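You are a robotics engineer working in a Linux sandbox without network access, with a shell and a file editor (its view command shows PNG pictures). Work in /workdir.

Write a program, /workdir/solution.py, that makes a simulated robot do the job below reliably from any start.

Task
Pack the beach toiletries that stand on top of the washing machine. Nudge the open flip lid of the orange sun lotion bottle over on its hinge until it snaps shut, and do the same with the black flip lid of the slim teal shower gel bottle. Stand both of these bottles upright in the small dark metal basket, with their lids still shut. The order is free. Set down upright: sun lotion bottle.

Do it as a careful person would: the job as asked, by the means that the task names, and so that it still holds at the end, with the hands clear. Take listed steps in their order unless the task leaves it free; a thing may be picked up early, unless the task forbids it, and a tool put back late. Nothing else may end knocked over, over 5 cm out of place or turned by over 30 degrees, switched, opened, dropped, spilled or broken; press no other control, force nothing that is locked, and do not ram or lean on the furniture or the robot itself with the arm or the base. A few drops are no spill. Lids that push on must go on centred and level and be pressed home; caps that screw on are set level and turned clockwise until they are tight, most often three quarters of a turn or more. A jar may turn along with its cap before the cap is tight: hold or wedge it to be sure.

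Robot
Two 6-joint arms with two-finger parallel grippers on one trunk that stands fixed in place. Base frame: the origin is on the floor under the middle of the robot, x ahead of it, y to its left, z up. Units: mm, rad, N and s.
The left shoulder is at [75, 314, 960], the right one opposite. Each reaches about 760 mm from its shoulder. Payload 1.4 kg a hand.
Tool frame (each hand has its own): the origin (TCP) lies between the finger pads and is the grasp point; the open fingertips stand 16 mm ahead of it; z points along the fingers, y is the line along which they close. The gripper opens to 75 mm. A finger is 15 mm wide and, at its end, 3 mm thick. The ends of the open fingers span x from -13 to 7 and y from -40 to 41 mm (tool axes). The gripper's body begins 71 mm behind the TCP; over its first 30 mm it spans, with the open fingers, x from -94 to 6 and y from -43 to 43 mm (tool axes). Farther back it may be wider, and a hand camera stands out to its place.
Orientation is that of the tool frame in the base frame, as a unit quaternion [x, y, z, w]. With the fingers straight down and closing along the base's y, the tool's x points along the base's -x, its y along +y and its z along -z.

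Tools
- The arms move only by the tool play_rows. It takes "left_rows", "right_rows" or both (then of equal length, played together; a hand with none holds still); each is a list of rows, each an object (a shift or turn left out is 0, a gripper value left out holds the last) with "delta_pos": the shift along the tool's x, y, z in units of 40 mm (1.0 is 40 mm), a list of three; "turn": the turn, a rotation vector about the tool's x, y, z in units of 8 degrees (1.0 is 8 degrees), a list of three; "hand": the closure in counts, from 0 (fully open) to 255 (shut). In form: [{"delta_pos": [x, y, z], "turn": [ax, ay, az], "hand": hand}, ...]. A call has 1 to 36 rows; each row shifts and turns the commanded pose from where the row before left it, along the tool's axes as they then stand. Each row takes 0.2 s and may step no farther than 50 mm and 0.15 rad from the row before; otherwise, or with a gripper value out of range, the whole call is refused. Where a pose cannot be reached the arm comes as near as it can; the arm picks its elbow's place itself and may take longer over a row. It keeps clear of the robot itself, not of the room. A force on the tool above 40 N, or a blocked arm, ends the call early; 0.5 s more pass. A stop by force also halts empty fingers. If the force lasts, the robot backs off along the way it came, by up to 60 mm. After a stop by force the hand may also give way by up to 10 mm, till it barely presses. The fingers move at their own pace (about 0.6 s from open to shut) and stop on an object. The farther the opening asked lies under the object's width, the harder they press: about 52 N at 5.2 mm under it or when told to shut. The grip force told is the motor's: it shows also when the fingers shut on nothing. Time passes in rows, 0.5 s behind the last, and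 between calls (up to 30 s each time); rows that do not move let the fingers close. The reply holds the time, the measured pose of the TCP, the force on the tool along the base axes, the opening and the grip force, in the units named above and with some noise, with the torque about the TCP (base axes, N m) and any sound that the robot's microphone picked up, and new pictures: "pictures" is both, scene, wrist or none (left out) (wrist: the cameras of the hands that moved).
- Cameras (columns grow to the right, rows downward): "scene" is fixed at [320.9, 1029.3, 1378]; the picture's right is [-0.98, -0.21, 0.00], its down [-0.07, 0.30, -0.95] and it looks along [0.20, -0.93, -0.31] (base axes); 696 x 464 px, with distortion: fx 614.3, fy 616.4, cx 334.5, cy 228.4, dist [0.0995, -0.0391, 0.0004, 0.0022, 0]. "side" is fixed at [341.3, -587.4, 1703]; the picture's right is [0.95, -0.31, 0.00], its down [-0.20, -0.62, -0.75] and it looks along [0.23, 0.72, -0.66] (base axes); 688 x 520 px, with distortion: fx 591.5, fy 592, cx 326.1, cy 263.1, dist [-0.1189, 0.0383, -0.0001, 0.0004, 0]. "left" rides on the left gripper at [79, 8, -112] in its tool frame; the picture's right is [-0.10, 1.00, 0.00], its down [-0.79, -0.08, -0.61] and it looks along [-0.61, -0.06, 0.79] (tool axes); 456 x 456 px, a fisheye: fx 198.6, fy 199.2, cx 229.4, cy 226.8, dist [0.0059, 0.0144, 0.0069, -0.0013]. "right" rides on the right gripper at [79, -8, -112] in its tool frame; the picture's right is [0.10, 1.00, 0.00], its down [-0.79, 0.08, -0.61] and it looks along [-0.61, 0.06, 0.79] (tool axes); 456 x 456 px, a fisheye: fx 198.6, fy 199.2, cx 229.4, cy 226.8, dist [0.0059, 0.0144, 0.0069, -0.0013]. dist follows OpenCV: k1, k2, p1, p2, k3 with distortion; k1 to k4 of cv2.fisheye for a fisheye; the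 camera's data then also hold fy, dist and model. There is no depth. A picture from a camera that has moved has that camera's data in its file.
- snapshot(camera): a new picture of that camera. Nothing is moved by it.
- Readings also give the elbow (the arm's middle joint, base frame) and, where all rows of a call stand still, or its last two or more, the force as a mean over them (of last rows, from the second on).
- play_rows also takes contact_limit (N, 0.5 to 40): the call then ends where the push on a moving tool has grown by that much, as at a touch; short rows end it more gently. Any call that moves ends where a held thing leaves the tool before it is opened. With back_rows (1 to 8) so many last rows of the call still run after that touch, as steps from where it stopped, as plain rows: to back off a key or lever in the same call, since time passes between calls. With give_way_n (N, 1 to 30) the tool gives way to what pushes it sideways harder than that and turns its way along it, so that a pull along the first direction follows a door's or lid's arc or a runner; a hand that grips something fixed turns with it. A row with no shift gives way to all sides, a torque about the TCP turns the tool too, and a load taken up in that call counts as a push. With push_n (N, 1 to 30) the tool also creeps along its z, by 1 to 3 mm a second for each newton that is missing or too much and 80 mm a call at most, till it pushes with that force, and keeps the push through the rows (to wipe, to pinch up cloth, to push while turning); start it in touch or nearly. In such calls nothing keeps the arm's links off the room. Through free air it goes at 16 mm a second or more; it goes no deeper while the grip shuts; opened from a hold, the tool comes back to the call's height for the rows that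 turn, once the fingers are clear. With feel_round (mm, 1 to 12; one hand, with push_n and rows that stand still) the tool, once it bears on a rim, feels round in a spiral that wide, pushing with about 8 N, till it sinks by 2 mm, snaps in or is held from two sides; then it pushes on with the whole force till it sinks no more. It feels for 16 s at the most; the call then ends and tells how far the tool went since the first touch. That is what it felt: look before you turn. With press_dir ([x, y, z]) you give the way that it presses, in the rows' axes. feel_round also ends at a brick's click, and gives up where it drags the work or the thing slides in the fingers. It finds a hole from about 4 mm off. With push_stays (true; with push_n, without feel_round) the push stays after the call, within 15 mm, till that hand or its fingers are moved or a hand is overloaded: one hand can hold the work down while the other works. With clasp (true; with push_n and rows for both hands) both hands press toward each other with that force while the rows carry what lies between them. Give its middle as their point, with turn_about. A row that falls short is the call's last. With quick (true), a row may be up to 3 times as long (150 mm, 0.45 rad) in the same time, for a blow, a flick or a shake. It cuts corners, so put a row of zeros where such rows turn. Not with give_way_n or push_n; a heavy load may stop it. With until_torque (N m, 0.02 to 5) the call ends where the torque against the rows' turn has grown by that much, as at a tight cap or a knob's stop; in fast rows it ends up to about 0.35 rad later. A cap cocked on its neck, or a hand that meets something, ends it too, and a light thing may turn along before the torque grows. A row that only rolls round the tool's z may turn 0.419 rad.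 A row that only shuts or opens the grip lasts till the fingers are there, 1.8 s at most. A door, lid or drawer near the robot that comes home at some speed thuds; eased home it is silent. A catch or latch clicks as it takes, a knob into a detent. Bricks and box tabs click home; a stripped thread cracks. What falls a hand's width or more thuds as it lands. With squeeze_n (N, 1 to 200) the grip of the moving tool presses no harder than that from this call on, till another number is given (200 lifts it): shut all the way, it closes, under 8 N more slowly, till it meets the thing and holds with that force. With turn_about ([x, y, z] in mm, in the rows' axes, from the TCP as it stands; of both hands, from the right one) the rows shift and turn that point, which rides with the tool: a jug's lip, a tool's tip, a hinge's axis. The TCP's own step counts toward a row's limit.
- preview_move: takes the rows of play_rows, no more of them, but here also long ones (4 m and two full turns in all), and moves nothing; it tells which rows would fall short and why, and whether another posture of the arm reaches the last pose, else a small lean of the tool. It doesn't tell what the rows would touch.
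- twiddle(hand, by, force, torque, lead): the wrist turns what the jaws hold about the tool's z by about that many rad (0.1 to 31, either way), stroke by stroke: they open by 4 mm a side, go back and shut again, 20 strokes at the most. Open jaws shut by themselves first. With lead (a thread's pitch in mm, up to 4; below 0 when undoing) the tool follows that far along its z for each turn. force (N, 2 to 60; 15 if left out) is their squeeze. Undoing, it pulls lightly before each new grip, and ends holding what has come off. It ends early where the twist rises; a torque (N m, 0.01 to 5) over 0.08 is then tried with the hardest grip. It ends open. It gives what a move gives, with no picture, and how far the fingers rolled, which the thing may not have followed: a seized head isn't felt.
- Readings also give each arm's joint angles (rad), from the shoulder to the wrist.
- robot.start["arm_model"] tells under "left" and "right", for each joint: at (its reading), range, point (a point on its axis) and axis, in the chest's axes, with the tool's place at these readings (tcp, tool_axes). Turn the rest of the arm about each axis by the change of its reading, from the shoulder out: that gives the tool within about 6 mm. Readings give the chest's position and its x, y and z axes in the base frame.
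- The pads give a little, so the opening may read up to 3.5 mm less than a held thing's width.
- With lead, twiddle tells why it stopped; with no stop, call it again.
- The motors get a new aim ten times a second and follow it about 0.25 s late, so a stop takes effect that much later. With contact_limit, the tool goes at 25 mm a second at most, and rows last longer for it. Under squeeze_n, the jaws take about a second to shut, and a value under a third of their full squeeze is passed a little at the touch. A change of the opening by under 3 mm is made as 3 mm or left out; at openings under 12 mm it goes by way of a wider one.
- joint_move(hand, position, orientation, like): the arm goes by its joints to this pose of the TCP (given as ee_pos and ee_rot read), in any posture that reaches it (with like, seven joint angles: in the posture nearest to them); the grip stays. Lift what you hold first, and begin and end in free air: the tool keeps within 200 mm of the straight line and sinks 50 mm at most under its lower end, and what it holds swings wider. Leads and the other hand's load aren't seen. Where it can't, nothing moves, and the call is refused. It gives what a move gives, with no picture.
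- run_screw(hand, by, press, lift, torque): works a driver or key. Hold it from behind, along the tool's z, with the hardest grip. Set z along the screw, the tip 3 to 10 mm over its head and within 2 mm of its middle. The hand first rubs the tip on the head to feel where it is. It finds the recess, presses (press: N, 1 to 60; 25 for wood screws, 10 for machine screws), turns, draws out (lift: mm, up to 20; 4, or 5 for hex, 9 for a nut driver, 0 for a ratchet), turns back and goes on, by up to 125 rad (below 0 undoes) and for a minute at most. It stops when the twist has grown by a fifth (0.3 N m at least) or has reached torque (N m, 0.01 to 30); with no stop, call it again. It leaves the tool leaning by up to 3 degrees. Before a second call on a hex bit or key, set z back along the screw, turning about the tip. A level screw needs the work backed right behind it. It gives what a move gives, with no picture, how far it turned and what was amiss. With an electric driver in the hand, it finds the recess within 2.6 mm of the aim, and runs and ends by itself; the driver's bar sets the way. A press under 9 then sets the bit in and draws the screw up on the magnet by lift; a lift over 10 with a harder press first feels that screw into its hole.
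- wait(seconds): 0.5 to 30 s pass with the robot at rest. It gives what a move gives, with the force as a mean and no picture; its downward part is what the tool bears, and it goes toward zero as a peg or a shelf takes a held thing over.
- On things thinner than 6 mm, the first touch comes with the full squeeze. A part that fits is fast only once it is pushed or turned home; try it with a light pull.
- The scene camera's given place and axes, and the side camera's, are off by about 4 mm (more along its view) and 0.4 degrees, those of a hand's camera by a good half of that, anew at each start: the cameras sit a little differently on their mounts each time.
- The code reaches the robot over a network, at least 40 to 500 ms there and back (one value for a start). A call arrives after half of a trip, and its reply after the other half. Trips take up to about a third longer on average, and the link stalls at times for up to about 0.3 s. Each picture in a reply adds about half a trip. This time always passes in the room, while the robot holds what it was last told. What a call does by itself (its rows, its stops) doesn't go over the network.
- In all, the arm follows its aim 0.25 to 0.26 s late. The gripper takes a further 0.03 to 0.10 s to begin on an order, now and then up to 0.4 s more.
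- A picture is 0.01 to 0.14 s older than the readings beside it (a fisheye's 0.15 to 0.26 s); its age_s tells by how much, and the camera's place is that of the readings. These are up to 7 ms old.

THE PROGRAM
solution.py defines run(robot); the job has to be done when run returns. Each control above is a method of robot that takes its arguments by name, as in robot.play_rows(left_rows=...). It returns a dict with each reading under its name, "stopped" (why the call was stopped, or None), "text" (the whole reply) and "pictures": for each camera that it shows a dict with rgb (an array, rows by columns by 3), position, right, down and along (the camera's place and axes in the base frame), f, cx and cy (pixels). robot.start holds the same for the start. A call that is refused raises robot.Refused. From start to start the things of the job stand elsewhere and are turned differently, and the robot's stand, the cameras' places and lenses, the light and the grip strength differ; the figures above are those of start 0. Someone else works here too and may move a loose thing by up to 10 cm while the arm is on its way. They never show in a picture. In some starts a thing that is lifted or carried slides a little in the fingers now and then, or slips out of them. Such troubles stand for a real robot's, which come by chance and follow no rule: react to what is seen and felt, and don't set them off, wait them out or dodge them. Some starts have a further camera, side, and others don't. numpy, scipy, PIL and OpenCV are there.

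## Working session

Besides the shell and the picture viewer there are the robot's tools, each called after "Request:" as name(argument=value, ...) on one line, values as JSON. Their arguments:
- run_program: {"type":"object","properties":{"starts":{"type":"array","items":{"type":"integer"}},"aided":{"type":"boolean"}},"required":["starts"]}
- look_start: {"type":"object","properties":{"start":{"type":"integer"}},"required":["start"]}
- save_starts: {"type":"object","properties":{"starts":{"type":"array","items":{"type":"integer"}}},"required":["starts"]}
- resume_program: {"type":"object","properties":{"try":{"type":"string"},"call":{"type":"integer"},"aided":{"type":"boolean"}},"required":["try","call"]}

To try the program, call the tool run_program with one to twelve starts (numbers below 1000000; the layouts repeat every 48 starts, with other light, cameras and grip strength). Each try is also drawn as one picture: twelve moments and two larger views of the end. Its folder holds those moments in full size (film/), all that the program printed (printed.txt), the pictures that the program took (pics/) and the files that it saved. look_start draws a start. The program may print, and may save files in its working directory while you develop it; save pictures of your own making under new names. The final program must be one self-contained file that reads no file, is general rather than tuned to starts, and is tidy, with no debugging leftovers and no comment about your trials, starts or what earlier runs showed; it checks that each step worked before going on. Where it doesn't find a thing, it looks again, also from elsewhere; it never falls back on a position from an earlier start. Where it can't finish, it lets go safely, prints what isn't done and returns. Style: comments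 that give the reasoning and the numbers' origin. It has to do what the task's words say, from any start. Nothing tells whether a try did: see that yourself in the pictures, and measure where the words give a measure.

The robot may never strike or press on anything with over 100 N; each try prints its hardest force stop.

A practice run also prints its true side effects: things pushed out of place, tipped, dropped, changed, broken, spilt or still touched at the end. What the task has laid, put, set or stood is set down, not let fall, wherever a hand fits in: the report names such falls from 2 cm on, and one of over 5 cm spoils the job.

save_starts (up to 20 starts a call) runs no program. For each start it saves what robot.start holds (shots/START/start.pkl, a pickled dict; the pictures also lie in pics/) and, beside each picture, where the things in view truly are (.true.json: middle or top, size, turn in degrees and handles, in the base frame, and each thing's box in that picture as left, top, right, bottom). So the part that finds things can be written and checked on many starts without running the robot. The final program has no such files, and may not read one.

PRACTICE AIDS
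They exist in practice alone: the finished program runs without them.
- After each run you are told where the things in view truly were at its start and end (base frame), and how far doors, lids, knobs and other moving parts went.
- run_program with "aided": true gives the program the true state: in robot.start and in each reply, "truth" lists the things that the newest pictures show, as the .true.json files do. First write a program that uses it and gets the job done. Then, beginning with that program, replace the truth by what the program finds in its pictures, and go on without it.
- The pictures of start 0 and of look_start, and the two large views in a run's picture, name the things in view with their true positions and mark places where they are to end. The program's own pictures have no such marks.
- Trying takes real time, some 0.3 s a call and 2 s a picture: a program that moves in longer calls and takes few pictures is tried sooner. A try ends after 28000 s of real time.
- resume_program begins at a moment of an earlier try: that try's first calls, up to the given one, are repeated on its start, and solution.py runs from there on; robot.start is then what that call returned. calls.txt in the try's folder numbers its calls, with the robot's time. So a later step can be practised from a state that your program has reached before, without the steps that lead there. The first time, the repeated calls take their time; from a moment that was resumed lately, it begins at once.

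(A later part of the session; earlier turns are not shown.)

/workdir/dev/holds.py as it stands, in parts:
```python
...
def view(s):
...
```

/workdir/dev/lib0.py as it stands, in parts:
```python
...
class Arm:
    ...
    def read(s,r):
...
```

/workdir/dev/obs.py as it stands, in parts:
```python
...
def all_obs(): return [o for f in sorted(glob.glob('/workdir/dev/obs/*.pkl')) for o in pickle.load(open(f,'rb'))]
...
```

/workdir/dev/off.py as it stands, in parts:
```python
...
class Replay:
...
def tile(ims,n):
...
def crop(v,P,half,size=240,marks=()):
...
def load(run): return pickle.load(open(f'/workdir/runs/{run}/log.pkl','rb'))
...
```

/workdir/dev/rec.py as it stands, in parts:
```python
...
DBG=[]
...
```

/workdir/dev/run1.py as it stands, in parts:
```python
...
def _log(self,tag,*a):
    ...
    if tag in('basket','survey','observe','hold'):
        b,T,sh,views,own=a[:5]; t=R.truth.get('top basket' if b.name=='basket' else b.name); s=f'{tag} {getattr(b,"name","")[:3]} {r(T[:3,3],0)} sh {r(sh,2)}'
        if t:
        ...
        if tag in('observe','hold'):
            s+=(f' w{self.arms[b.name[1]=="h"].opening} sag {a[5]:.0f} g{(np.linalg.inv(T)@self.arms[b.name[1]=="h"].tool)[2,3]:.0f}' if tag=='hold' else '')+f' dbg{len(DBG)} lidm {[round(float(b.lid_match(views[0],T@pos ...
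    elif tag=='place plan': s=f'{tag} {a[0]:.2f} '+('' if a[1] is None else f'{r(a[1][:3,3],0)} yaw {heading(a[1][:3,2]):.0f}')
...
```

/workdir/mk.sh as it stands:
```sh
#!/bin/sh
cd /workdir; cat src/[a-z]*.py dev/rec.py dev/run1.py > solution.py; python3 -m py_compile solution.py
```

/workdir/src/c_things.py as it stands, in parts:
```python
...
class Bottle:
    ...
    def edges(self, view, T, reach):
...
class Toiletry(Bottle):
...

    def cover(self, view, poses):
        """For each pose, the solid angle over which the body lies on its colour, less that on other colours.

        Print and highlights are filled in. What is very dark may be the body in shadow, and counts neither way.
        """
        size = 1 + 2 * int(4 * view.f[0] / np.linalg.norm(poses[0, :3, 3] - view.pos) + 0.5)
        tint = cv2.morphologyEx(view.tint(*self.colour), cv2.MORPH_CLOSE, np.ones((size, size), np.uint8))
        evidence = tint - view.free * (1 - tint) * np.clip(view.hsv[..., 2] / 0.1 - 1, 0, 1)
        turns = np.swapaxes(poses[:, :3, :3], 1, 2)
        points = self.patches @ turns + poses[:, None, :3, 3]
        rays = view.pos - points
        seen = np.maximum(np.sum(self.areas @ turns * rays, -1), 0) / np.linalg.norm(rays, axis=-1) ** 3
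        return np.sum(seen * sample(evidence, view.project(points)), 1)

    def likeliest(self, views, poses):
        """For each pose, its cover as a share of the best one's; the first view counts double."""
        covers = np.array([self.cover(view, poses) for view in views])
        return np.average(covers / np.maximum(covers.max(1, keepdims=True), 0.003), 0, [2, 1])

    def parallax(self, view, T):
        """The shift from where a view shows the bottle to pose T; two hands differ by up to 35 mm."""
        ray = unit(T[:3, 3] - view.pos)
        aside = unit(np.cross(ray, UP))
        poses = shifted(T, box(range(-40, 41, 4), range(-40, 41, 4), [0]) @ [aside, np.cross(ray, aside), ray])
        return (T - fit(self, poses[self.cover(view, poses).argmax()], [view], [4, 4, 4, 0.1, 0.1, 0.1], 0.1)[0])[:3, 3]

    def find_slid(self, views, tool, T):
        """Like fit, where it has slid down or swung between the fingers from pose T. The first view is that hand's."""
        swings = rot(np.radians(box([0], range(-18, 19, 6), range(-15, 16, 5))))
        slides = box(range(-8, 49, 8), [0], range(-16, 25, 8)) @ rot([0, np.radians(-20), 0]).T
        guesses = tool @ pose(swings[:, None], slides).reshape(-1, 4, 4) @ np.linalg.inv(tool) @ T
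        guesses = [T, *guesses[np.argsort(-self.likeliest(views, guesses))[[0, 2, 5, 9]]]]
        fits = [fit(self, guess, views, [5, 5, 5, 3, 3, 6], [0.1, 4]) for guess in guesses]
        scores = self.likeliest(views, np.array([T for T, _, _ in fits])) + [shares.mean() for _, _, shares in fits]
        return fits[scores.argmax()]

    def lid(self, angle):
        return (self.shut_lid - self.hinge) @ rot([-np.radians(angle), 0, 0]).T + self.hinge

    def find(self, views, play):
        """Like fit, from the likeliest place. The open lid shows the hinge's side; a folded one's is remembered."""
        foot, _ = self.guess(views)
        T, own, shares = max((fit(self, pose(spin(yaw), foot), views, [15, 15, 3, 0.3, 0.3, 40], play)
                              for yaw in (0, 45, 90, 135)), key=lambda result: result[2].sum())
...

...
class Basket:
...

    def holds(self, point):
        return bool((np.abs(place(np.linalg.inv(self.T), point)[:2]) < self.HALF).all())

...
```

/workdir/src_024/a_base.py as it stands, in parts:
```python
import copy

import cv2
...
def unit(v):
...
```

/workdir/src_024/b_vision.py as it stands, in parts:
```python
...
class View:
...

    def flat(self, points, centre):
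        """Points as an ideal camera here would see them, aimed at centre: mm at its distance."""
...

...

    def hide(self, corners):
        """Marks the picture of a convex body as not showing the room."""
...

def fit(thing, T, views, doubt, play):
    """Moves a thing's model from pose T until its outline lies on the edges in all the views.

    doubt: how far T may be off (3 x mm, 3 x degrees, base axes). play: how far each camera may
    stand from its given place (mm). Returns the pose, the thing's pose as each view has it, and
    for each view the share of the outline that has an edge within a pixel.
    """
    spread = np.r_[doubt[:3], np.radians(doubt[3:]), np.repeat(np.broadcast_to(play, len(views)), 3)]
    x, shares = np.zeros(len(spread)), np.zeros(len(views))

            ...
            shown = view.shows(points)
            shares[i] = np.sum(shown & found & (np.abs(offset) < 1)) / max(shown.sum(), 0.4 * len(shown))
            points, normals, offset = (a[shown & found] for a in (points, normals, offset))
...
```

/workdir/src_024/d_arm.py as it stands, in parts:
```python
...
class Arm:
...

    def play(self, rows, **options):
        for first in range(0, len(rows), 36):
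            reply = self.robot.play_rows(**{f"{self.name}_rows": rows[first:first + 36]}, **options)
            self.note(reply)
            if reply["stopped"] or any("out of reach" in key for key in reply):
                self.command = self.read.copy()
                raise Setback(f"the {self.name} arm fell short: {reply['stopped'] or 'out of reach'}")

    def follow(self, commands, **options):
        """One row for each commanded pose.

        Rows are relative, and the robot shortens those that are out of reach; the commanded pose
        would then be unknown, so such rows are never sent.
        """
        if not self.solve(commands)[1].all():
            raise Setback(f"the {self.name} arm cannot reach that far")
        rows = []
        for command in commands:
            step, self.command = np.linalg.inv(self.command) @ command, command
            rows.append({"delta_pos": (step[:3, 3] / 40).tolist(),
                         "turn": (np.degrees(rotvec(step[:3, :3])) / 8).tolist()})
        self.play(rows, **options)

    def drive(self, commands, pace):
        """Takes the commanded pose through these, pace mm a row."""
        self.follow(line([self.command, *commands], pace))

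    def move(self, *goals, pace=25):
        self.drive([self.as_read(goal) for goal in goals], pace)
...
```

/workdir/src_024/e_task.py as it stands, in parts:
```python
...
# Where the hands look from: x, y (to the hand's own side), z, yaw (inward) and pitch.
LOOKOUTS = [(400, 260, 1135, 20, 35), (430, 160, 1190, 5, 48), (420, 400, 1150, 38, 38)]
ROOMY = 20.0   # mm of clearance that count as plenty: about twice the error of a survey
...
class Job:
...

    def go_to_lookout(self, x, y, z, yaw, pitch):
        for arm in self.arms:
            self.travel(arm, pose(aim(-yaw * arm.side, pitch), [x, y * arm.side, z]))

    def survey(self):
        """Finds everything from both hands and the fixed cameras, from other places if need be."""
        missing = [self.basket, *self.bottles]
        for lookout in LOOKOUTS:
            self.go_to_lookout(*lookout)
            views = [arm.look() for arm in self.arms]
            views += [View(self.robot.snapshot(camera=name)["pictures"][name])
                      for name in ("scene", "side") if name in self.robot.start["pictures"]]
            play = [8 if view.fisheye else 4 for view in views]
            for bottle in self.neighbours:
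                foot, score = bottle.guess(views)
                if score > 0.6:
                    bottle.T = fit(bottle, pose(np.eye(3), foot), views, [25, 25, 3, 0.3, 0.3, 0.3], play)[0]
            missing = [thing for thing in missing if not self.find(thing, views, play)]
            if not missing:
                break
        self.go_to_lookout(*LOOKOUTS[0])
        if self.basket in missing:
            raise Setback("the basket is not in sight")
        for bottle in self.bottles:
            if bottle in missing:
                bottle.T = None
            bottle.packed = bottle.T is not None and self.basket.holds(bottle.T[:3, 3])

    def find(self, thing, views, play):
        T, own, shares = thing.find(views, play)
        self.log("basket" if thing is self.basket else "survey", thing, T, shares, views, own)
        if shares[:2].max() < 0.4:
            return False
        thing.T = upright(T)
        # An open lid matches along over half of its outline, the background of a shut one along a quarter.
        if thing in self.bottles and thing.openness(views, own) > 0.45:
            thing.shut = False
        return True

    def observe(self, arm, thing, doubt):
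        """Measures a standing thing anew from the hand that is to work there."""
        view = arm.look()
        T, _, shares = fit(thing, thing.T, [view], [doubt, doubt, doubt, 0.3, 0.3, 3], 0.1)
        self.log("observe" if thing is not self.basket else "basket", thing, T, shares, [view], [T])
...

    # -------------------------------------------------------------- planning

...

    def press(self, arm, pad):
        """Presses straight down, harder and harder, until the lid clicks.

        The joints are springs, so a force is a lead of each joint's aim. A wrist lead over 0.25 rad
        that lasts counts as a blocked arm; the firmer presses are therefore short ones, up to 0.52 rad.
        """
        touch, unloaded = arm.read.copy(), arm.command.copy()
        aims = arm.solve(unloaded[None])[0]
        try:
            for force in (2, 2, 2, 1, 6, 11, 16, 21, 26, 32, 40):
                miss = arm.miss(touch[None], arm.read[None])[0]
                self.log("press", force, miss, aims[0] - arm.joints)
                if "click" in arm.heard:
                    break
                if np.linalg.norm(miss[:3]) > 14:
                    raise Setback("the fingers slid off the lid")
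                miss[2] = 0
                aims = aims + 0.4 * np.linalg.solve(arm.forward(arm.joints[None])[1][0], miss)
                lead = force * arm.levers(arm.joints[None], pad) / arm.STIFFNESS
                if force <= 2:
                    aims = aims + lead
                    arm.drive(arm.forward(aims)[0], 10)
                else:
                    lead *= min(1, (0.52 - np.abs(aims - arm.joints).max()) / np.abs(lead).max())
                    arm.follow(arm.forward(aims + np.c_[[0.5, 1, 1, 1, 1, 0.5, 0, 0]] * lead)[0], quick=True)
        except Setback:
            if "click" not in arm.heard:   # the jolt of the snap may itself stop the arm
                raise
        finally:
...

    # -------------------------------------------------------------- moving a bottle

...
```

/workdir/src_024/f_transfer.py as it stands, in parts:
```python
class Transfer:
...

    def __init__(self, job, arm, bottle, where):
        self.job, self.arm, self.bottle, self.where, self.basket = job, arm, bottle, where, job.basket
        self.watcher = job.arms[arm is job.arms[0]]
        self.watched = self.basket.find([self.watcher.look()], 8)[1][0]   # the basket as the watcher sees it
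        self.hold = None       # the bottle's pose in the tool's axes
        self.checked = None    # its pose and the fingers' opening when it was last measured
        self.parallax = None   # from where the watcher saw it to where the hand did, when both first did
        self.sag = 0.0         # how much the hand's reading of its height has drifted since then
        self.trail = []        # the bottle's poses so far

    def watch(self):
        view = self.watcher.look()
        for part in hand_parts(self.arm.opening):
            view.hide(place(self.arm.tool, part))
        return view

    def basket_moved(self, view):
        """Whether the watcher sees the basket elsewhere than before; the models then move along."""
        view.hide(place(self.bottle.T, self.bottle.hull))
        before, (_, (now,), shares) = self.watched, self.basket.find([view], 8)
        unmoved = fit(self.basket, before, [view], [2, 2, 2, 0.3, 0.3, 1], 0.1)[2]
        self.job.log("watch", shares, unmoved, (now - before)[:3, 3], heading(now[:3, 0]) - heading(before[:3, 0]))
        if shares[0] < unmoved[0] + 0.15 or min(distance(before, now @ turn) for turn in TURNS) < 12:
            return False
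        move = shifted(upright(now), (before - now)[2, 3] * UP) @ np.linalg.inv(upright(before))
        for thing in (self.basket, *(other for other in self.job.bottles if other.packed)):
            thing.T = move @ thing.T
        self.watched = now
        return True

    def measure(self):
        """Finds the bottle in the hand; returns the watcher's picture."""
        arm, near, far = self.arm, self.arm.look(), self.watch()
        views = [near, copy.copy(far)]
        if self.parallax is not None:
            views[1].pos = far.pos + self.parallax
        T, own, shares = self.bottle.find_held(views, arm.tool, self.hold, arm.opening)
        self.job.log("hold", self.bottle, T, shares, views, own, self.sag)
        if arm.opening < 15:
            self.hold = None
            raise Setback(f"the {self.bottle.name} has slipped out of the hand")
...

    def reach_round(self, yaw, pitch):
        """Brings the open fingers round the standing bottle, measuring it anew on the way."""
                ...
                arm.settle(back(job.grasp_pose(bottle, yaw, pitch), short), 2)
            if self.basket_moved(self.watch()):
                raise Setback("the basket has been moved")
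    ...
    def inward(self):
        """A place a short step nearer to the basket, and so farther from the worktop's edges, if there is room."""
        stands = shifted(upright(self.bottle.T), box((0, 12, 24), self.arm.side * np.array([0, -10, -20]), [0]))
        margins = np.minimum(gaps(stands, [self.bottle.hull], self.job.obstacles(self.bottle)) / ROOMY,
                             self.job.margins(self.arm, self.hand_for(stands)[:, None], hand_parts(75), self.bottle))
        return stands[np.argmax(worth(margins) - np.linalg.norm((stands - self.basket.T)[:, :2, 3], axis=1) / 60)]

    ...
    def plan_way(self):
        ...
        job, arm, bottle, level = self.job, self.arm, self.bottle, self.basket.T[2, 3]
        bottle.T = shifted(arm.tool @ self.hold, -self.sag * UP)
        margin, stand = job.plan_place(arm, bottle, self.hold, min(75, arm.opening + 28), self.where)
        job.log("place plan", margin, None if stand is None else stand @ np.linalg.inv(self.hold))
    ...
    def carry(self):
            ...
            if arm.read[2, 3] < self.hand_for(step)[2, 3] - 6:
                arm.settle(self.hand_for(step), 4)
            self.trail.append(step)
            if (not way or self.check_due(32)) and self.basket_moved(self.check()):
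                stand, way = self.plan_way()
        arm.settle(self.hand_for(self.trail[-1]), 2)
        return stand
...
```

```bash
cd /workdir; python3 - <<'E'
p='/workdir/src/b_vision.py'; s=open(p).read()
a=s.index('    def flat(self'); b=s.index('    def hide(self')
new='''    def flat(self, points, corners):
        """Points in mm as an ideal camera here would see them; aimed at a body's nearest corner, it sees all of it."""
        ahead = corners[np.linalg.norm(corners - self.pos, axis=1).argmin()] - self.pos
        w, d = unit(ahead), points - self.pos
        a = unit(np.cross(w, self.R[:, 1]))
        scale = np.linalg.norm(ahead) / np.maximum(d @ w, 1)
        return (np.stack([d @ a, d @ np.cross(w, a)], -1) * scale[:, None]).astype(np.float32)

    def outline(self, corners):
        """Points in space along the outline of a convex body, and their outward normals in pixels."""
        a = corners[cv2.convexHull(self.flat(corners, corners), returnPoints=False)[:, 0]]
        b = np.roll(a, -1, 0)
        run = np.r_[0, np.cumsum(np.linalg.norm(self.project(b) - self.project(a), axis=1) + 1e-6)]
        count = int(np.clip(run[-1] / 2.5, 24, 160))
        at = (np.arange(count) + 0.5) * run[-1] / count
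        k = np.searchsorted(run, at) - 1
        points = a[k] + (b - a)[k] * ((at - run[k]) / np.diff(run)[k])[:, None]
        uv = self.project(points)
        normals = unit(self.project(points + 0.2 * unit(b - a)[k]) - uv) @ [[0, -1], [1, 0]]
        return points, normals * np.sign(np.sum(normals * (uv - uv.mean(0))))

    def depth_in(self, points, corners):
        """How many mm the points lie inside the outline of a convex body (below 0: outside)."""
        hull = cv2.convexHull(self.flat(corners, corners))[:, 0]
        outward = unit(np.roll(hull, -1, 0) - hull) @ [[0, -1], [1, 0]]
        return -((self.flat(points, corners)[:, None] - hull) * outward).sum(-1).max(1)

'''
open(p,'w').write(s[:a]+new+s[b:])
E
cd dev; cat > t28.py <<'E'
from obs import *
B=toiletries(); O=all_obs(); ims=[]
for o in O:
    b=B[o['k']]; v=view(o['view']); d=12 if o['kind']=='survey' else 8 if o['opening']<10 else 6; P=o['prior']
    if distance(P,o['got'])>60 or not(o['k']==1 and o['opening']<10 and o['kind']=='observe'): continue
    a=fit(b,P,[v],[d,d,d,.3,.3,3],.1)
    e=lambda T:(place(T,[0,0,b.height/2])-o['truth']['centre']).round().astype(int).tolist()
    print(o['run'],o['i'],b.name[:2],'prior',e(P),'logged',e(o['got']),'now',e(a[0]),a[2].round(2))
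    ims.append(crop(v,place(a[0],[0,0,150]),55,300,[(b.edges(v,a[0],2)[0],(0,255,0)),(v.outline(place(a[0],b.cap))[0],(0,0,255))]))
cv2.imwrite('m1.png',tile(ims[-15:],5))
E
python3 t28.py
```

```text
021_start0 54 sh prior [7, -2, -9] logged [7, -4, -7] now [7, -4, -7] [0.31]
021_start2 54 sh prior [6, -3, -6] logged [4, -2, -8] now [4, -2, -7] [0.28]
021_start3 53 sh prior [5, -1, 2] logged [1, -2, 2] now [0, -2, 2] [0.38]
021_start4 58 sh prior [11, -3, -5] logged [9, -4, -4] now [8, -4, -4] [0.44]
021_start5 52 sh prior [4, 0, -1] logged [2, 0, -2] now [1, 0, -2] [0.35]
021_start7 57 sh prior [17, -4, -11] logged [15, -4, -9] now [15, -4, -8] [0.27]
022_start0 57 sh prior [7, -3, -8] logged [6, -4, -7] now [6, -4, -7] [0.3]
022_start3 54 sh prior [5, 0, 2] logged [0, -2, 2] now [1, -2, 2] [0.34]
022_start4 58 sh prior [10, -3, -5] logged [9, -4, -4] now [8, -4, -4] [0.49]
023_start0 55 sh prior [6, -2, -8] logged [6, -4, -7] now [7, -4, -7] [0.3]
023_start3 53 sh prior [6, -1, 2] logged [1, -2, 2] now [1, -2, 2] [0.38]
024_start13 208 sh prior [1, 0, 2] logged [-6, 0, 0] now [-7, 1, 1] [0.22]
024_start18 52 sh prior [7, 3, 4] logged [-1, -2, 7] now [-1, -2, 6] [0.26]
024_start18 203 sh prior [0, 0, 2] logged [-3, -2, 2] now [-3, -2, 1] [0.14]
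024_start18 218 sh prior [1, 0, 3] logged [-3, -3, 2] now [-3, -3, 1] [0.14]
024_start18 236 sh prior [0, 0, 4] logged [3, -3, 1] now [4, -3, 1] [0.2]
024_start18 516 sh prior [3, 4, 7] logged [0, 4, 9] now [0, 4, 9] [0.25]
024_start25 205 sh prior [10, -3, 1] logged [6, -6, 4] now [6, -6, 4] [0.3]
024_start6 55 sh prior [8, -3, -3] logged [5, -4, -3] now [4, -4, -3] [0.31]
024_start8 53 sh prior [1, 0, 8] logged [-3, -1, 9] now [-2, -1, 9] [0.29]
024_start9 54 sh prior [8, -1, -2] logged [6, -4, 0] now [6, -4, 0] [0.34]
024_start9 201 sh prior [8, -3, -2] logged [7, -4, 0] now [7, -4, 0] [0.52]
```

View /workdir/dev/m1.png

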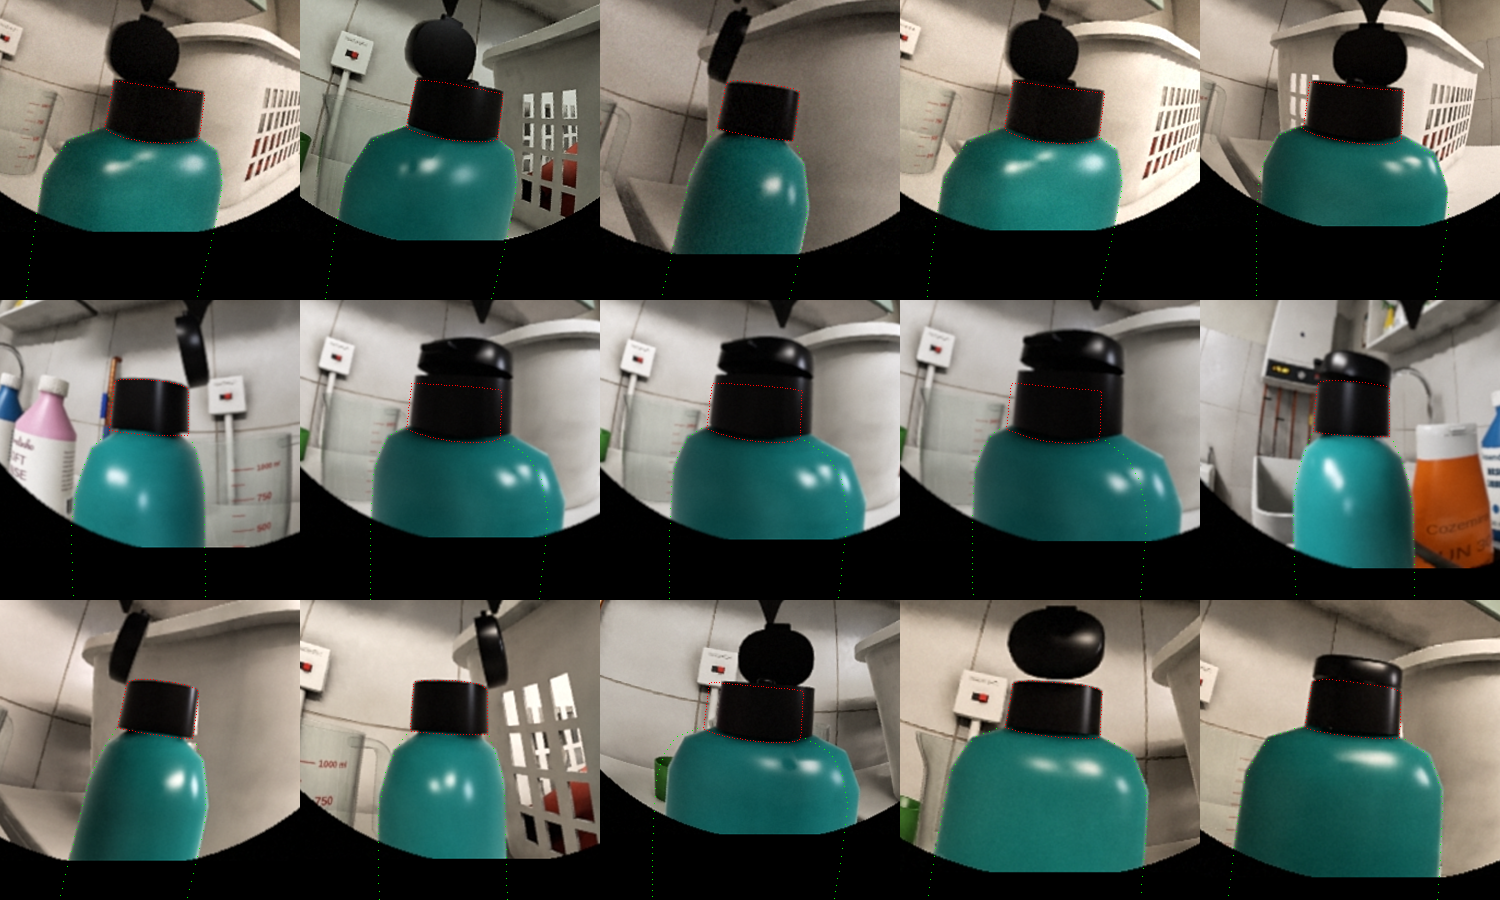

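```bash
cd /workdir; sed -i 's/max(shown.sum(), 0.4 \* len(shown))/max(shown.sum(), 0.3 * len(shown))/' src/b_vision.py; cd dev; cat > t28.py <<'E'
from obs import *
B=toiletries(); O=all_obs(); ims=[]
def refind(b,v,P,d):
    G=shifted(P,box(*[np.linspace(-1.5*d,1.5*d,9)]*3)); 
    fits=[]
    for g in (P,G[b.cover(v,G).argmax()]):
        for _ in range(2): r=fit(b,g,[v],[d,d,d,.3,.3,3],.1); g=upright(r[0])
        fits.append(r)
    c=b.cover(v,np.array([f[0] for f in fits]))
    return fits[np.argmax(c/max(c.max(),1e-3)+[f[2][0] for f in fits])]
S=[]
for o in O:
    b=B[o['k']]; v=view(o['view']); d=12 if o['kind']=='survey' else 8 if o['opening']<10 else 6; P=o['prior']
    if distance(P,o['got'])>60: continue
    a=refind(b,v,P,d); S.append(a[2][0]); old=fit(b,P,[v],[d,d,d,.3,.3,3],.1)
    e=lambda T:(place(T,[0,0,b.height/2])-o['truth']['centre']).round().astype(int).tolist()
    if distance(a[0],old[0])>4 and np.linalg.norm((a[0]-old[0])[:3,3])>2.5 or a[2][0]<0.3:
        print(o['run'],o['i'],b.name[:2],o['kind'],o['opening'],'prior',e(P),'old',e(old[0]),old[2].round(2),'now',e(a[0]),a[2].round(2))
        ims.append(crop(v,place(a[0],[0,0,130]),75,300,[(b.edges(v,a[0],2)[0],(0,255,0)),(v.outline(place(a[0],b.cap))[0],(0,0,255))]))
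print(np.percentile(S,[0,2,10,50]))
cv2.imwrite('m1.png',tile(ims[-15:],5))
E
python3 t28.py
```

```text
021_start0 90 su survey 75.0 prior [1, 2, 0] old [-4, 0, 9] [0.68] now [-7, 0, 11] [0.6]
021_start2 164 sh observe 74.9 prior [2, -3, -2] old [0, -1, -2] [0.47] now [3, -3, -5] [0.55]
021_start5 91 su observe 74.8 prior [-2, 1, 2] old [-3, 0, 2] [0.62] now [-1, -3, 0] [0.66]
021_start7 57 sh observe 0.0 prior [17, -4, -11] old [15, -4, -8] [0.29] now [14, -3, -8] [0.27]
021_start7 90 sh survey 75.0 prior [1, -5, -1] old [16, 1, -11] [0.4] now [22, 1, -15] [0.51]
023_start0 594 su observe 0.0 prior [-7, 2, 7] old [-15, 1, 8] [0.31] now [-16, 6, 1] [0.46]
023_start0 637 su survey 0.0 prior [1, 0, -2] old [-6, 2, 7] [0.54] now [-8, 4, 7] [0.6]
024_start13 47 su survey 75.0 prior [7, -2, -2] old [12, 1, -8] [0.6] now [14, -2, -9] [0.63]
024_start13 208 sh observe 0.0 prior [1, 0, 2] old [-7, 1, 1] [0.23] now [-7, 1, 1] [0.24]
024_start18 199 sh survey 0.0 prior [13, -1, -2] old [0, -1, 2] [0.52] now [-2, 0, 4] [0.61]
024_start18 203 sh observe 0.0 prior [0, 0, 2] old [-3, -2, 1] [0.15] now [-10, -1, 3] [0.26]
024_start18 214 sh survey 0.0 prior [14, 0, -1] old [2, -1, 2] [0.53] now [-1, 0, 5] [0.57]
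024_start18 218 sh observe 0.0 prior [1, 0, 3] old [-3, -3, 1] [0.15] now [-10, -1, 3] [0.16]
024_start18 236 sh observe 0.0 prior [0, 0, 4] old [4, -3, 1] [0.22] now [-10, 0, 3] [0.19]
024_start18 252 su survey 74.8 prior [6, -3, -2] old [-3, -1, 2] [0.61] now [-4, -3, 2] [0.7]
024_start8 53 sh observe 0.0 prior [1, 0, 8] old [-2, -1, 9] [0.3] now [-4, -5, 9] [0.37]
[0.16176471 0.32080819 0.44151515 0.60560427]
```

View /workdir/dev/m1.png

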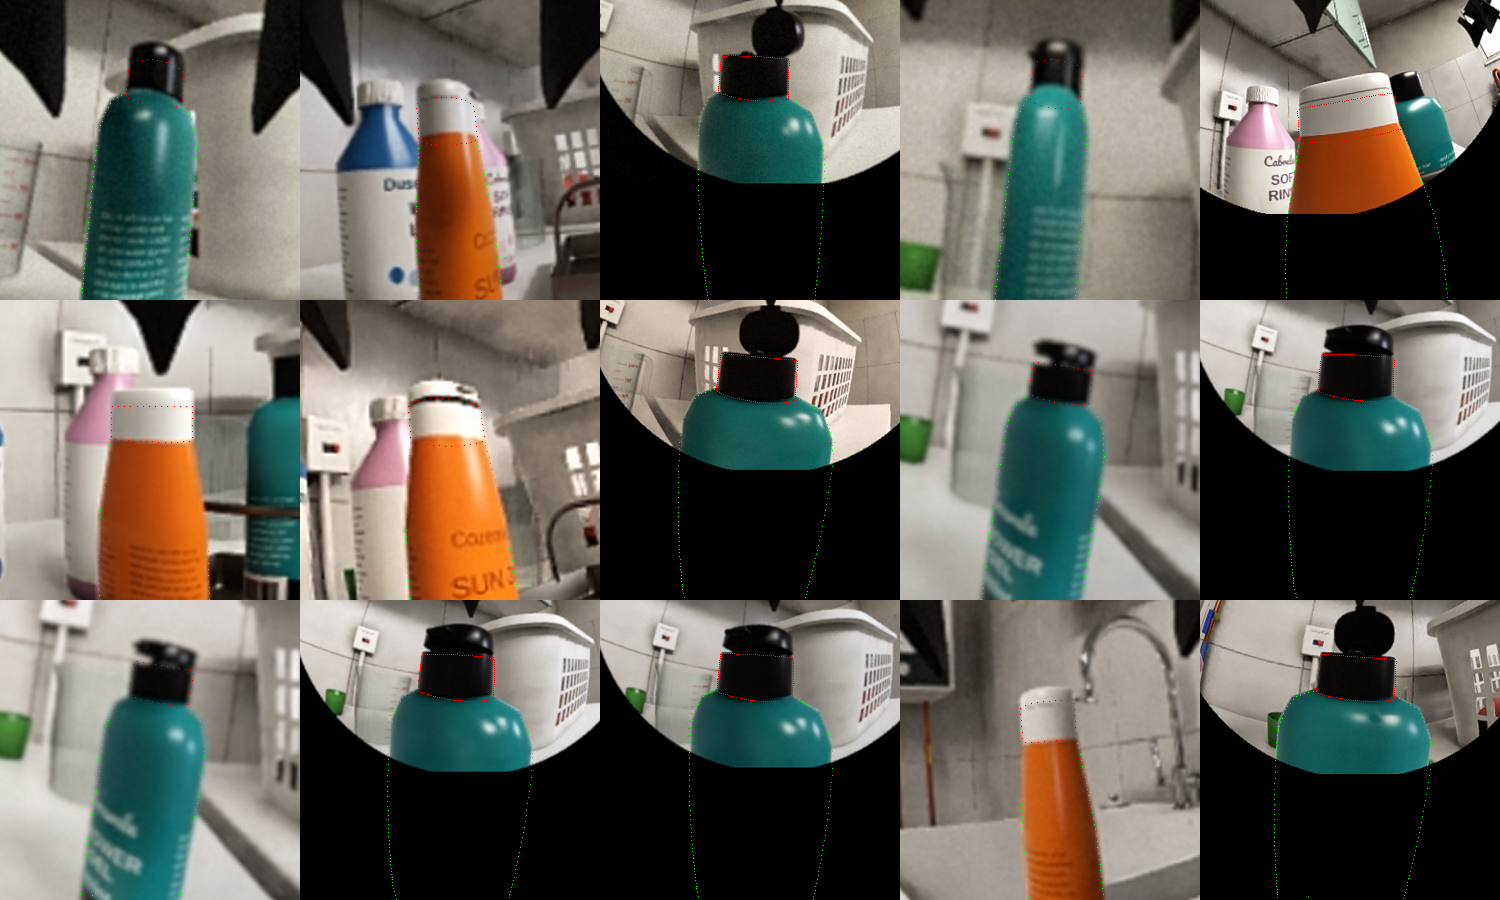

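```bash
cd /workdir; python3 - <<'E'
import re
def sub(p,a,b):
    s=open(p).read(); assert s.count(a)==1,(p,a,s.count(a)); open(p,'w').write(s.replace(a,b))
def span(p,a,b,new):
    s=open(p).read(); i=s.index(a); j=s.index(b,i); open(p,'w').write(s[:i]+new+s[j:])
C='src/c_things.py'
span(C,'    def cover(self','    def lid(self','''    def cover(self, view, poses):
        """For each pose, the solid angle over which the body lies on its colour, less that on other colours;
        and the solid angle of all that the picture would show of it.

        Print and highlights are filled in. What is very dark may be the body in shadow, and counts neither way.
        """
        size = 1 + 2 * int(4 * view.f[0] / np.linalg.norm(poses[0, :3, 3] - view.pos) + 0.5)
        tint = cv2.morphologyEx(view.tint(*self.colour), cv2.MORPH_CLOSE, np.ones((size, size), np.uint8))
        evidence = tint - view.free * (1 - tint) * np.clip(view.hsv[..., 2] / 0.1 - 1, 0, 1)
        turns = np.swapaxes(poses[:, :3, :3], 1, 2)
        points = self.patches @ turns + poses[:, None, :3, 3]
        rays, uv = view.pos - points, view.project(points)
        seen = np.maximum(np.sum(self.areas @ turns * rays, -1), 0) / np.linalg.norm(rays, axis=-1) ** 3
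        return np.sum(seen * sample(evidence, uv), 1), np.sum(seen * sample(view.free, uv), 1)

    def match(self, view, T):
        """1 where the body would lie all on its colour, -1 where on none of it."""
        cover, whole = self.cover(view, T[None])
        return cover[0] / max(whole[0], 1e-3)

    def best_fit(self, view, T, guesses, doubt):
        """Edges alone may catch on print or highlights, so the guesses that cover most colour are fitted too."""
        fits = []
        for guess in (T, *guesses[np.argsort(-self.cover(view, guesses)[0])[[0, 2, 5]]]):
            fits.append(fit(self, fit(self, guess, [view], doubt, 0.1)[0], [view], doubt, 0.1))
        covers = self.cover(view, np.array([found for found, _, _ in fits]))[0]
        return fits[np.argmax(covers / max(covers.max(), 1e-3) + [shares[0] for _, _, shares in fits])][0]

    def refind(self, view, doubt):
        """Its standing pose within about doubt mm of the known one, and whether it is really there."""
        guesses = shifted(self.T, box(*[np.linspace(-1.5, 1.5, 9) * doubt] * 3))
        T = self.best_fit(view, self.T, guesses, [doubt, doubt, doubt, 0.2, 0.2, 2])
        return T, self.match(view, T) > 0.4

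    def find_slid(self, view, tool, T):
        """Its pose after it has slid down or swung between the fingers, from pose T."""
        swings = rot(np.radians(box([0], range(-18, 19, 6), range(-15, 16, 5))))
        slides = box(range(-8, 49, 8), [0], range(-16, 25, 8)) @ rot([0, np.radians(-20), 0]).T
        guesses = tool @ pose(swings[:, None], slides).reshape(-1, 4, 4) @ np.linalg.inv(tool) @ T
        return self.best_fit(view, T, guesses, [4, 4, 4, 3, 3, 4])

''')
sub(C,'''    def holds(self, point):''','''    def refind(self, view, doubt):
        """Its pose within about doubt mm of the known one, and whether it is really there."""
        T, _, shares = fit(self, self.T, [view], [doubt, doubt, doubt, 0.3, 0.3, 3], 0.1)
        return T, shares[0] > 0.3

    def holds(self, point):''')

D='src/d_arm.py'
span(D,'    def play(self','    def drive(self','''    def play(self, rows, **options):
        reply = self.robot.play_rows(**{f"{self.name}_rows": rows}, **options)
        self.note(reply)
        if reply["stopped"]:
            self.command = self.read.copy()
            raise Setback(f"the {self.name} arm was {reply['stopped'].split(';')[0]}")

    def follow(self, commands, **options):
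        """One row for each commanded pose.

        Rows are relative, and the robot shortens those that are out of reach; the commanded pose
        would then be unknown, so they are brought within reach here.
        """
        joints, reached = self.solve(commands)
        nearest = np.where(reached[:, None, None], commands, self.forward(joints)[0])
        if max(map(distance, commands, nearest)) > 30:
            raise Setback(f"the {self.name} arm cannot reach that far")
        for first in range(0, len(nearest), 36):
            batch = nearest[first:first + 36]
            steps = np.linalg.inv([self.command, *batch[:-1]]) @ batch
            try:
                self.play([{"delta_pos": (step[:3, 3] / 40).tolist(),
                            "turn": (np.degrees(rotvec(step[:3, :3])) / 8).tolist()} for step in steps], **options)
            except self.robot.Refused as refusal:
                raise Setback(f"the {self.name} arm refused a move: {refusal}")
            self.command = batch[-1]

''')

E='src/e_task.py'
span(E,'    def go_to_lookout','    # -------------------------------------------------------------- planning','''    def go_to_lookout(self, x, y, z, yaw, pitch):
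        for arm in self.arms:
            self.travel(arm, pose(aim(-yaw * arm.side, pitch), [x, y * arm.side, z]))
            # Empty and so near the body, a hand rests within 8 mm of its command; more means a row was cut short.
            if np.linalg.norm((arm.command - arm.read)[:3, 3]) > 8:
                arm.command = arm.read.copy()

    def fixed_views(self):
        return [View(self.robot.snapshot(camera=name)["pictures"][name])
                for name in ("scene", "side") if name in self.robot.start["pictures"]]

    def survey(self):
        """Finds everything from both hands and the fixed cameras, from other places if need be."""
        missing = [self.basket, *self.bottles]
        for lookout in LOOKOUTS:
            self.go_to_lookout(*lookout)
            views = [arm.look() for arm in self.arms] + self.fixed_views()
            for bottle in self.neighbours:
                foot, score = bottle.guess(views)
                if score > 0.6:
                    bottle.T = fit(bottle, pose(np.eye(3), foot), views, [25, 25, 3, 0.3, 0.3, 0.3])[0]
            missing = [thing for thing in missing if not self.find(thing, views)]
            if not missing:
                break
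        self.go_to_lookout(*LOOKOUTS[0])
        if self.basket in missing:
            raise Setback("the basket is not in sight")
        for bottle in self.bottles:
            if bottle in missing:
                bottle.T = None
            bottle.packed = bottle.T is not None and self.basket.holds(bottle.T[:3, 3])

    def find(self, thing, views):
        T, own, shares = thing.find(views)
        self.log("basket" if thing is self.basket else "survey", thing, T, shares, views, own)
        if np.sort(shares)[-2:].mean() < 0.38 or shares[:2].max() < 0.25:
            return False
        thing.T = upright(T)
        # An open lid matches along over half of its outline, the background of a shut one along a quarter.
        if thing in self.bottles and thing.openness(views, own) > 0.45:
            thing.shut = False
        return True

    def observe(self, arm, thing, doubt):
        """Measures a standing thing anew from the hand that is to work there."""
        view = arm.look()
        T, there = thing.refind(view, doubt)
        self.log("observe" if thing is not self.basket else "basket", thing, T, [there if thing is self.basket else thing.match(view, T)], [view], [T])
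        if not there or np.linalg.norm((T - thing.T)[:2, 3]) > 14 + doubt:
            raise Setback(f"the {thing.name} is not where it was")
        thing.T = upright(T)

''')
span(E,'    def press(self','    # -------------------------------------------------------------- moving a bottle','''    def press(self, arm, pad):
        """Presses straight down, harder and harder, until the lid clicks.

        The joints are springs, so a force is a lead of each joint's aim. A lasting lead of 80 mm counts
        as a blocked arm; so 55 mm at most keep the lid down, and the firmer presses are short ones on top.
        """
        touch, unloaded = arm.read.copy(), arm.command.copy()
        aims = arm.solve(unloaded[None])[0]
        try:
            for force in (2, 2, 2, 1, 6, 11, 16, 21, 26, 32, 40):
                miss = arm.miss(touch[None], arm.read[None])[0]
                self.log("press", force, miss, aims[0] - arm.joints)
                if "click" in arm.heard or np.linalg.norm(miss[:3]) > 14:   # shut, or slid off
                    break
                miss[2] = 0
                aims = aims + 0.4 * np.linalg.solve(arm.forward(arm.joints[None])[1][0], miss)
                lead = force * arm.levers(arm.joints[None], pad) / arm.STIFFNESS
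                if force <= 2 and distance(arm.forward(aims + lead)[0][0], arm.read) < 55:
                    aims = aims + lead
                with contextlib.suppress(Setback):   # the press has been made even where the robot ends it
                    arm.drive(arm.forward(aims)[0], 10)
                    if force > 2:
                        lead *= min(1, (0.52 - np.abs(aims - arm.joints).max()) / np.abs(lead).max())
                        arm.follow(arm.forward(aims + np.c_[[0.5, 1, 1, 1, 1, 0.5, 0, 0]] * lead)[0], quick=True)
        finally:
            arm.drive([unloaded], 12)

''')
sub('src/a_base.py','import copy\n','import contextlib\n')
V='src/b_vision.py'
sub(V,'def fit(thing, T, views, doubt, play):','def fit(thing, T, views, doubt):')
sub(V,'''    doubt: how far T may be off (3 x mm, 3 x degrees, base axes). play: how far each camera may
    stand from its given place (mm). Returns the pose, the thing's pose as each view has it, and
    for each view the share of the outline that has an edge within a pixel.
    """
    spread = np.r_[doubt[:3], np.radians(doubt[3:]), np.repeat(np.broadcast_to(play, len(views)), 3)]
''','''    doubt: how far T may be off (3 x mm, 3 x degrees, base axes). Among several cameras, a fixed one
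    may stand 4 mm from its given place, a hand's 8 mm. Returns the pose, the thing's pose as each
    view has it, and for each view the share of the outline that has an edge within a pixel.
    """
    play = [0.1] if len(views) == 1 else [8 if view.fisheye else 4 for view in views]
    spread = np.r_[doubt[:3], np.radians(doubt[3:]), np.repeat(play, 3)]
''')
s=open(C).read(); s=s.replace(', doubt, 0.1)',', doubt)').replace(', 3], 0.1)',', 3])').replace('views, play):','views):').replace('], play)','])'); open(C,'w').write(s)

F='src/f_transfer.py'
span(F,'    def __init__(self, job','    def reach_round','''    def __init__(self, job, arm, bottle, where):
        self.job, self.arm, self.bottle, self.where, self.basket = job, arm, bottle, where, job.basket
        self.watcher = job.arms[arm is job.arms[0]]
        self.surveyed = self.basket.T   # the basket as all cameras together have it
        self.watched = fit(self.basket, self.surveyed, [self.watch()], [12, 12, 12, 0.3, 0.3, 2])
        self.hold = None       # the bottle's pose in the tool's axes
        self.checked = None    # its pose, its colour in the picture and the fingers' opening when last measured
        self.trail = []        # the bottle's poses so far

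    def watch(self):
        return self.clear_of_hand(self.watcher.look())

    def clear_of_hand(self, view):
        for part in hand_parts(self.arm.opening):
            view.hide(place(self.arm.tool, part))
        view.hide(place(self.bottle.T, self.bottle.hull))
        return view

    def basket_moved(self):
        """Whether the basket has been moved; the models then move along.

        Where the watcher no longer sees its outline, it is sought together with the fixed cameras.
        """
        basket, view, (seen, _, share) = self.basket, self.watch(), self.watched
        now, _, shares = fit(basket, seen, [view], [2, 2, 2, 0.3, 0.3, 1])
        self.job.log("watch", share, shares, distance(seen, now))
        if shares[0] > 0.8 * share[0] and distance(seen, now) < 8:
            return False
        views = [view, *map(self.clear_of_hand, self.job.fixed_views())]
        (T, _, shares), (_, _, unmoved) = basket.find(views), fit(basket, self.surveyed, views, [2, 2, 2, 0.3, 0.3, 1])
        T = min((upright(T) @ turn for turn in TURNS), key=lambda T: distance(T, self.surveyed))
        self.job.log("watch plan", shares, unmoved, distance(T, self.surveyed))
        if shares.mean() < unmoved.mean() + 0.05 or distance(T, self.surveyed) < 12:
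            return False
        T[2, 3] = self.surveyed[2, 3]
        for thing in (basket, *(other for other in self.job.bottles if other.packed)):
            thing.T = T @ np.linalg.inv(self.surveyed) @ thing.T
        self.surveyed, self.watched = T, fit(basket, T, [view], [12, 12, 12, 0.3, 0.3, 2])
        return True

    def measure(self):
        """Finds the bottle in the hand.

        While it sits fast, its colour fills the same pixels as before; a slide of 10 mm changes over a third.
        """
        arm, bottle, view = self.arm, self.bottle, self.arm.look()
        if arm.opening < 15:
            self.hold = None
            raise Setback(f"the {bottle.name} has slipped out of the hand")
        T, colour = arm.tool @ self.hold, view.tint(*bottle.colour) * view.free
        if self.checked is None and arm.opening < 38:   # no wider than the bottles are deep: held by the flat sides
            T = T @ pose(spin(90 - (heading(T[:3, 0]) - heading(arm.tool[:3, 2]) + 90) % 180), [0, 0, 0])
        before = colour if self.checked is None else self.checked[1]
        same = np.minimum(colour, before).sum() / max(np.maximum(colour, before).sum(), 1)
        if same > 0.68:
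            bottle.T = fit(bottle, T, [view], [3, 3, 1.5, 3, 3, 3])[0]
        else:
            bottle.T = bottle.find_slid(view, arm.tool, T)
        self.job.log("hold", bottle, bottle.T, [same, bottle.match(view, bottle.T)], [view], None)
        self.hold, self.checked = np.linalg.inv(arm.tool) @ bottle.T, (bottle.T, colour, arm.opening)

    def check_due(self, spacing):
        """After so many mm or half a radian, and at once where the fingers have shifted on the bottle."""
        (T, _, opening), now = self.checked, self.arm.tool @ self.hold
        return (np.linalg.norm((now - T)[:3, 3]) > spacing or distance(now, T) > 150
                or abs(self.arm.opening - opening) > 0.5)

    def check(self):
        """Measures, and gives up a hold that is no longer round the bottle's body."""
        self.measure()
        if np.linalg.inv(self.hold)[2, 3] > GRIP + 18 or lean(self.bottle.T) > 15:
            raise Setback(f"the {self.bottle.name} has slid in the fingers")

    def hand_for(self, T):
        return T @ np.linalg.inv(self.hold)

''')
sub(F,'if self.basket_moved(self.watch()):','if self.basket_moved():')
sub(F,'''box((0, 12, 24), self.arm.side * np.array([0, -10, -20]), [0]))
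        margins = np.minimum(gaps(stands, [self.bottle.hull], self.job.obstacles(self.bottle)) / ROOMY,
                             self.job.margins(self.arm, self.hand_for(stands)[:, None], hand_parts(75), self.bottle))
''','''box(range(-24, 25, 12), self.arm.side * np.array([0, -10, -20]), [0]))
        ways = self.hand_for(shifted(stands[:, None], np.outer([0, CARRY], UP)))
        margins = np.minimum(gaps(stands, [self.bottle.hull], self.job.obstacles(self.bottle)) / ROOMY,
                             self.job.margins(self.arm, ways, hand_parts(75), self.bottle))
''')
sub(F,'bottle.T = shifted(arm.tool @ self.hold, -self.sag * UP)\n        margin','bottle.T = arm.tool @ self.hold\n        margin')
sub(F,'''            if (not way or self.check_due(32)) and self.basket_moved(self.check()):
                stand, way = self.plan_way()
''','''            if not way or self.check_due(32):
                self.check()
                if self.basket_moved():
                    stand, way = self.plan_way()
''')
sub(F,'''                arm.settle(self.hand_for(step), 4)
            self.trail''','''                arm.settle(self.hand_for(step), 4)
            if arm.read[2, 3] < self.hand_for(step)[2, 3] - 12:
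                raise Setback(f"the {self.bottle.name} cannot be held high enough")
            self.trail''')
sub('dev/run1.py',"""f' w{self.arms[b.name[1]=="h"].opening} sag {a[5]:.0f} g""","""f' w{self.arms[b.name[1]=="h"].opening} g""")
sub('dev/run1.py',"""+f' dbg{len(DBG)} lidm {[round(float(b.lid_match(views[0],T@pose(spin(f),[0,0,0]),g)),2) for f,g in((0,80),(180,80),(0,8),(0,0))]}';""","""+f' dbg{len(DBG)}';""")
sub('dev/run1.py',"sh {r(sh,2)}'","sh {r(np.array(sh,float),2)}'")
E
grep -n "play" src/*.py | grep -v play_rows; cd dev; cat > t29.py <<'E'
from obs import *
J=Job(Replay(load('024_start6')))
for L in [(400,260,1135,20,35),(430,160,1190,5,48),(420,400,1150,38,38),(420,170,1150,5,40),(400,170,1160,5,38),(410,180,1170,5,35),(400,380,1140,35,35),(420,300,1100,25,25)]:
    print(L,[A.ease(pose(aim(-L[3]*A.side,L[4]),[L[0],L[1]*A.side,L[2]])[None]).round(2)[0] for A in J.arms],J.arms[0].solve(pose(aim(-L[3],L[4]),L[:3])[None])[0].round(2))
B=toiletries(); M=[];N=[]
import time; t0=time.time()
for o in all_obs():
    b=B[o['k']]; v=view(o['view']); d=12 if o['kind']=='survey' else 8 if o['opening']<10 else 6; b.T=o['prior']
    T,there=b.refind(v,d); (N if distance(b.T,o['got'])>60 else M).append(b.match(v,T))
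print(np.sort(M)[:12].round(2),np.round(N,2),(time.time()-t0)/len(M))
E
python3 t29.py
```

```text
src/b_vision.py:169:    play = [0.1] if len(views) == 1 else [8 if view.fisheye else 4 for view in views]
src/b_vision.py:170:    spread = np.r_[doubt[:3], np.radians(doubt[3:]), np.repeat(play, 3)]
src/d_arm.py:87:    def play(self, rows, **options):
src/d_arm.py:108:                self.play([{"delta_pos": (step[:3, 3] / 40).tolist(),
src/d_arm.py:133:        self.play([{"hand": int(round(255 * (1 - opening / 75)))}], **options)
(400, 260, 1135, 20, 35) [np.float64(1.0), np.float64(1.0)] [[ 0.01 -0.29  1.71  0.8   1.29 -0.2 ]]
(430, 160, 1190, 5, 48) [np.float64(0.27), np.float64(0.27)] [[0.43 0.34 0.62 1.48 1.8  0.26]]
(420, 400, 1150, 38, 38) [np.float64(0.35), np.float64(0.35)] [[-0.53  0.23  1.01  1.47  0.75 -1.  ]]
(420, 170, 1150, 5, 40) [np.float64(1.0), np.float64(1.0)] [[ 0.43 -0.04  1.37  0.97  1.83  0.23]]
(400, 170, 1160, 5, 38) [np.float64(1.0), np.float64(1.0)] [[ 0.47 -0.12  1.42  0.97  1.87  0.24]]
(410, 180, 1170, 5, 35) [np.float64(1.0), np.float64(1.0)] [[ 0.43 -0.13  1.43  0.91  1.85  0.2 ]]
(400, 380, 1140, 35, 35) [np.float64(1.0), np.float64(1.0)] [[-0.52  0.01  1.35  1.24  0.73 -0.89]]
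(420, 300, 1100, 25, 25) [np.float64(1.0), np.float64(1.0)] [[-0.23 -0.33  1.99  0.45  0.98 -0.32]]
[0.56 0.59 0.6  0.6  0.61 0.61 0.61 0.62 0.64 0.64 0.66 0.67] [-1.    0.   -0.96 -0.97 -0.95 -1.    0.   -0.84 -1.  ] 0.3838483398420769
```

```bash
cd /workdir; sed -i 's/(430, 160, 1190, 5, 48), (420, 400, 1150, 38, 38)/(400, 170, 1160, 5, 38), (400, 380, 1140, 35, 35)/' src/e_task.py; ./mk.sh; python3 -m pyflakes solution.py 2>/dev/null | head
```

```text
(no output)
```

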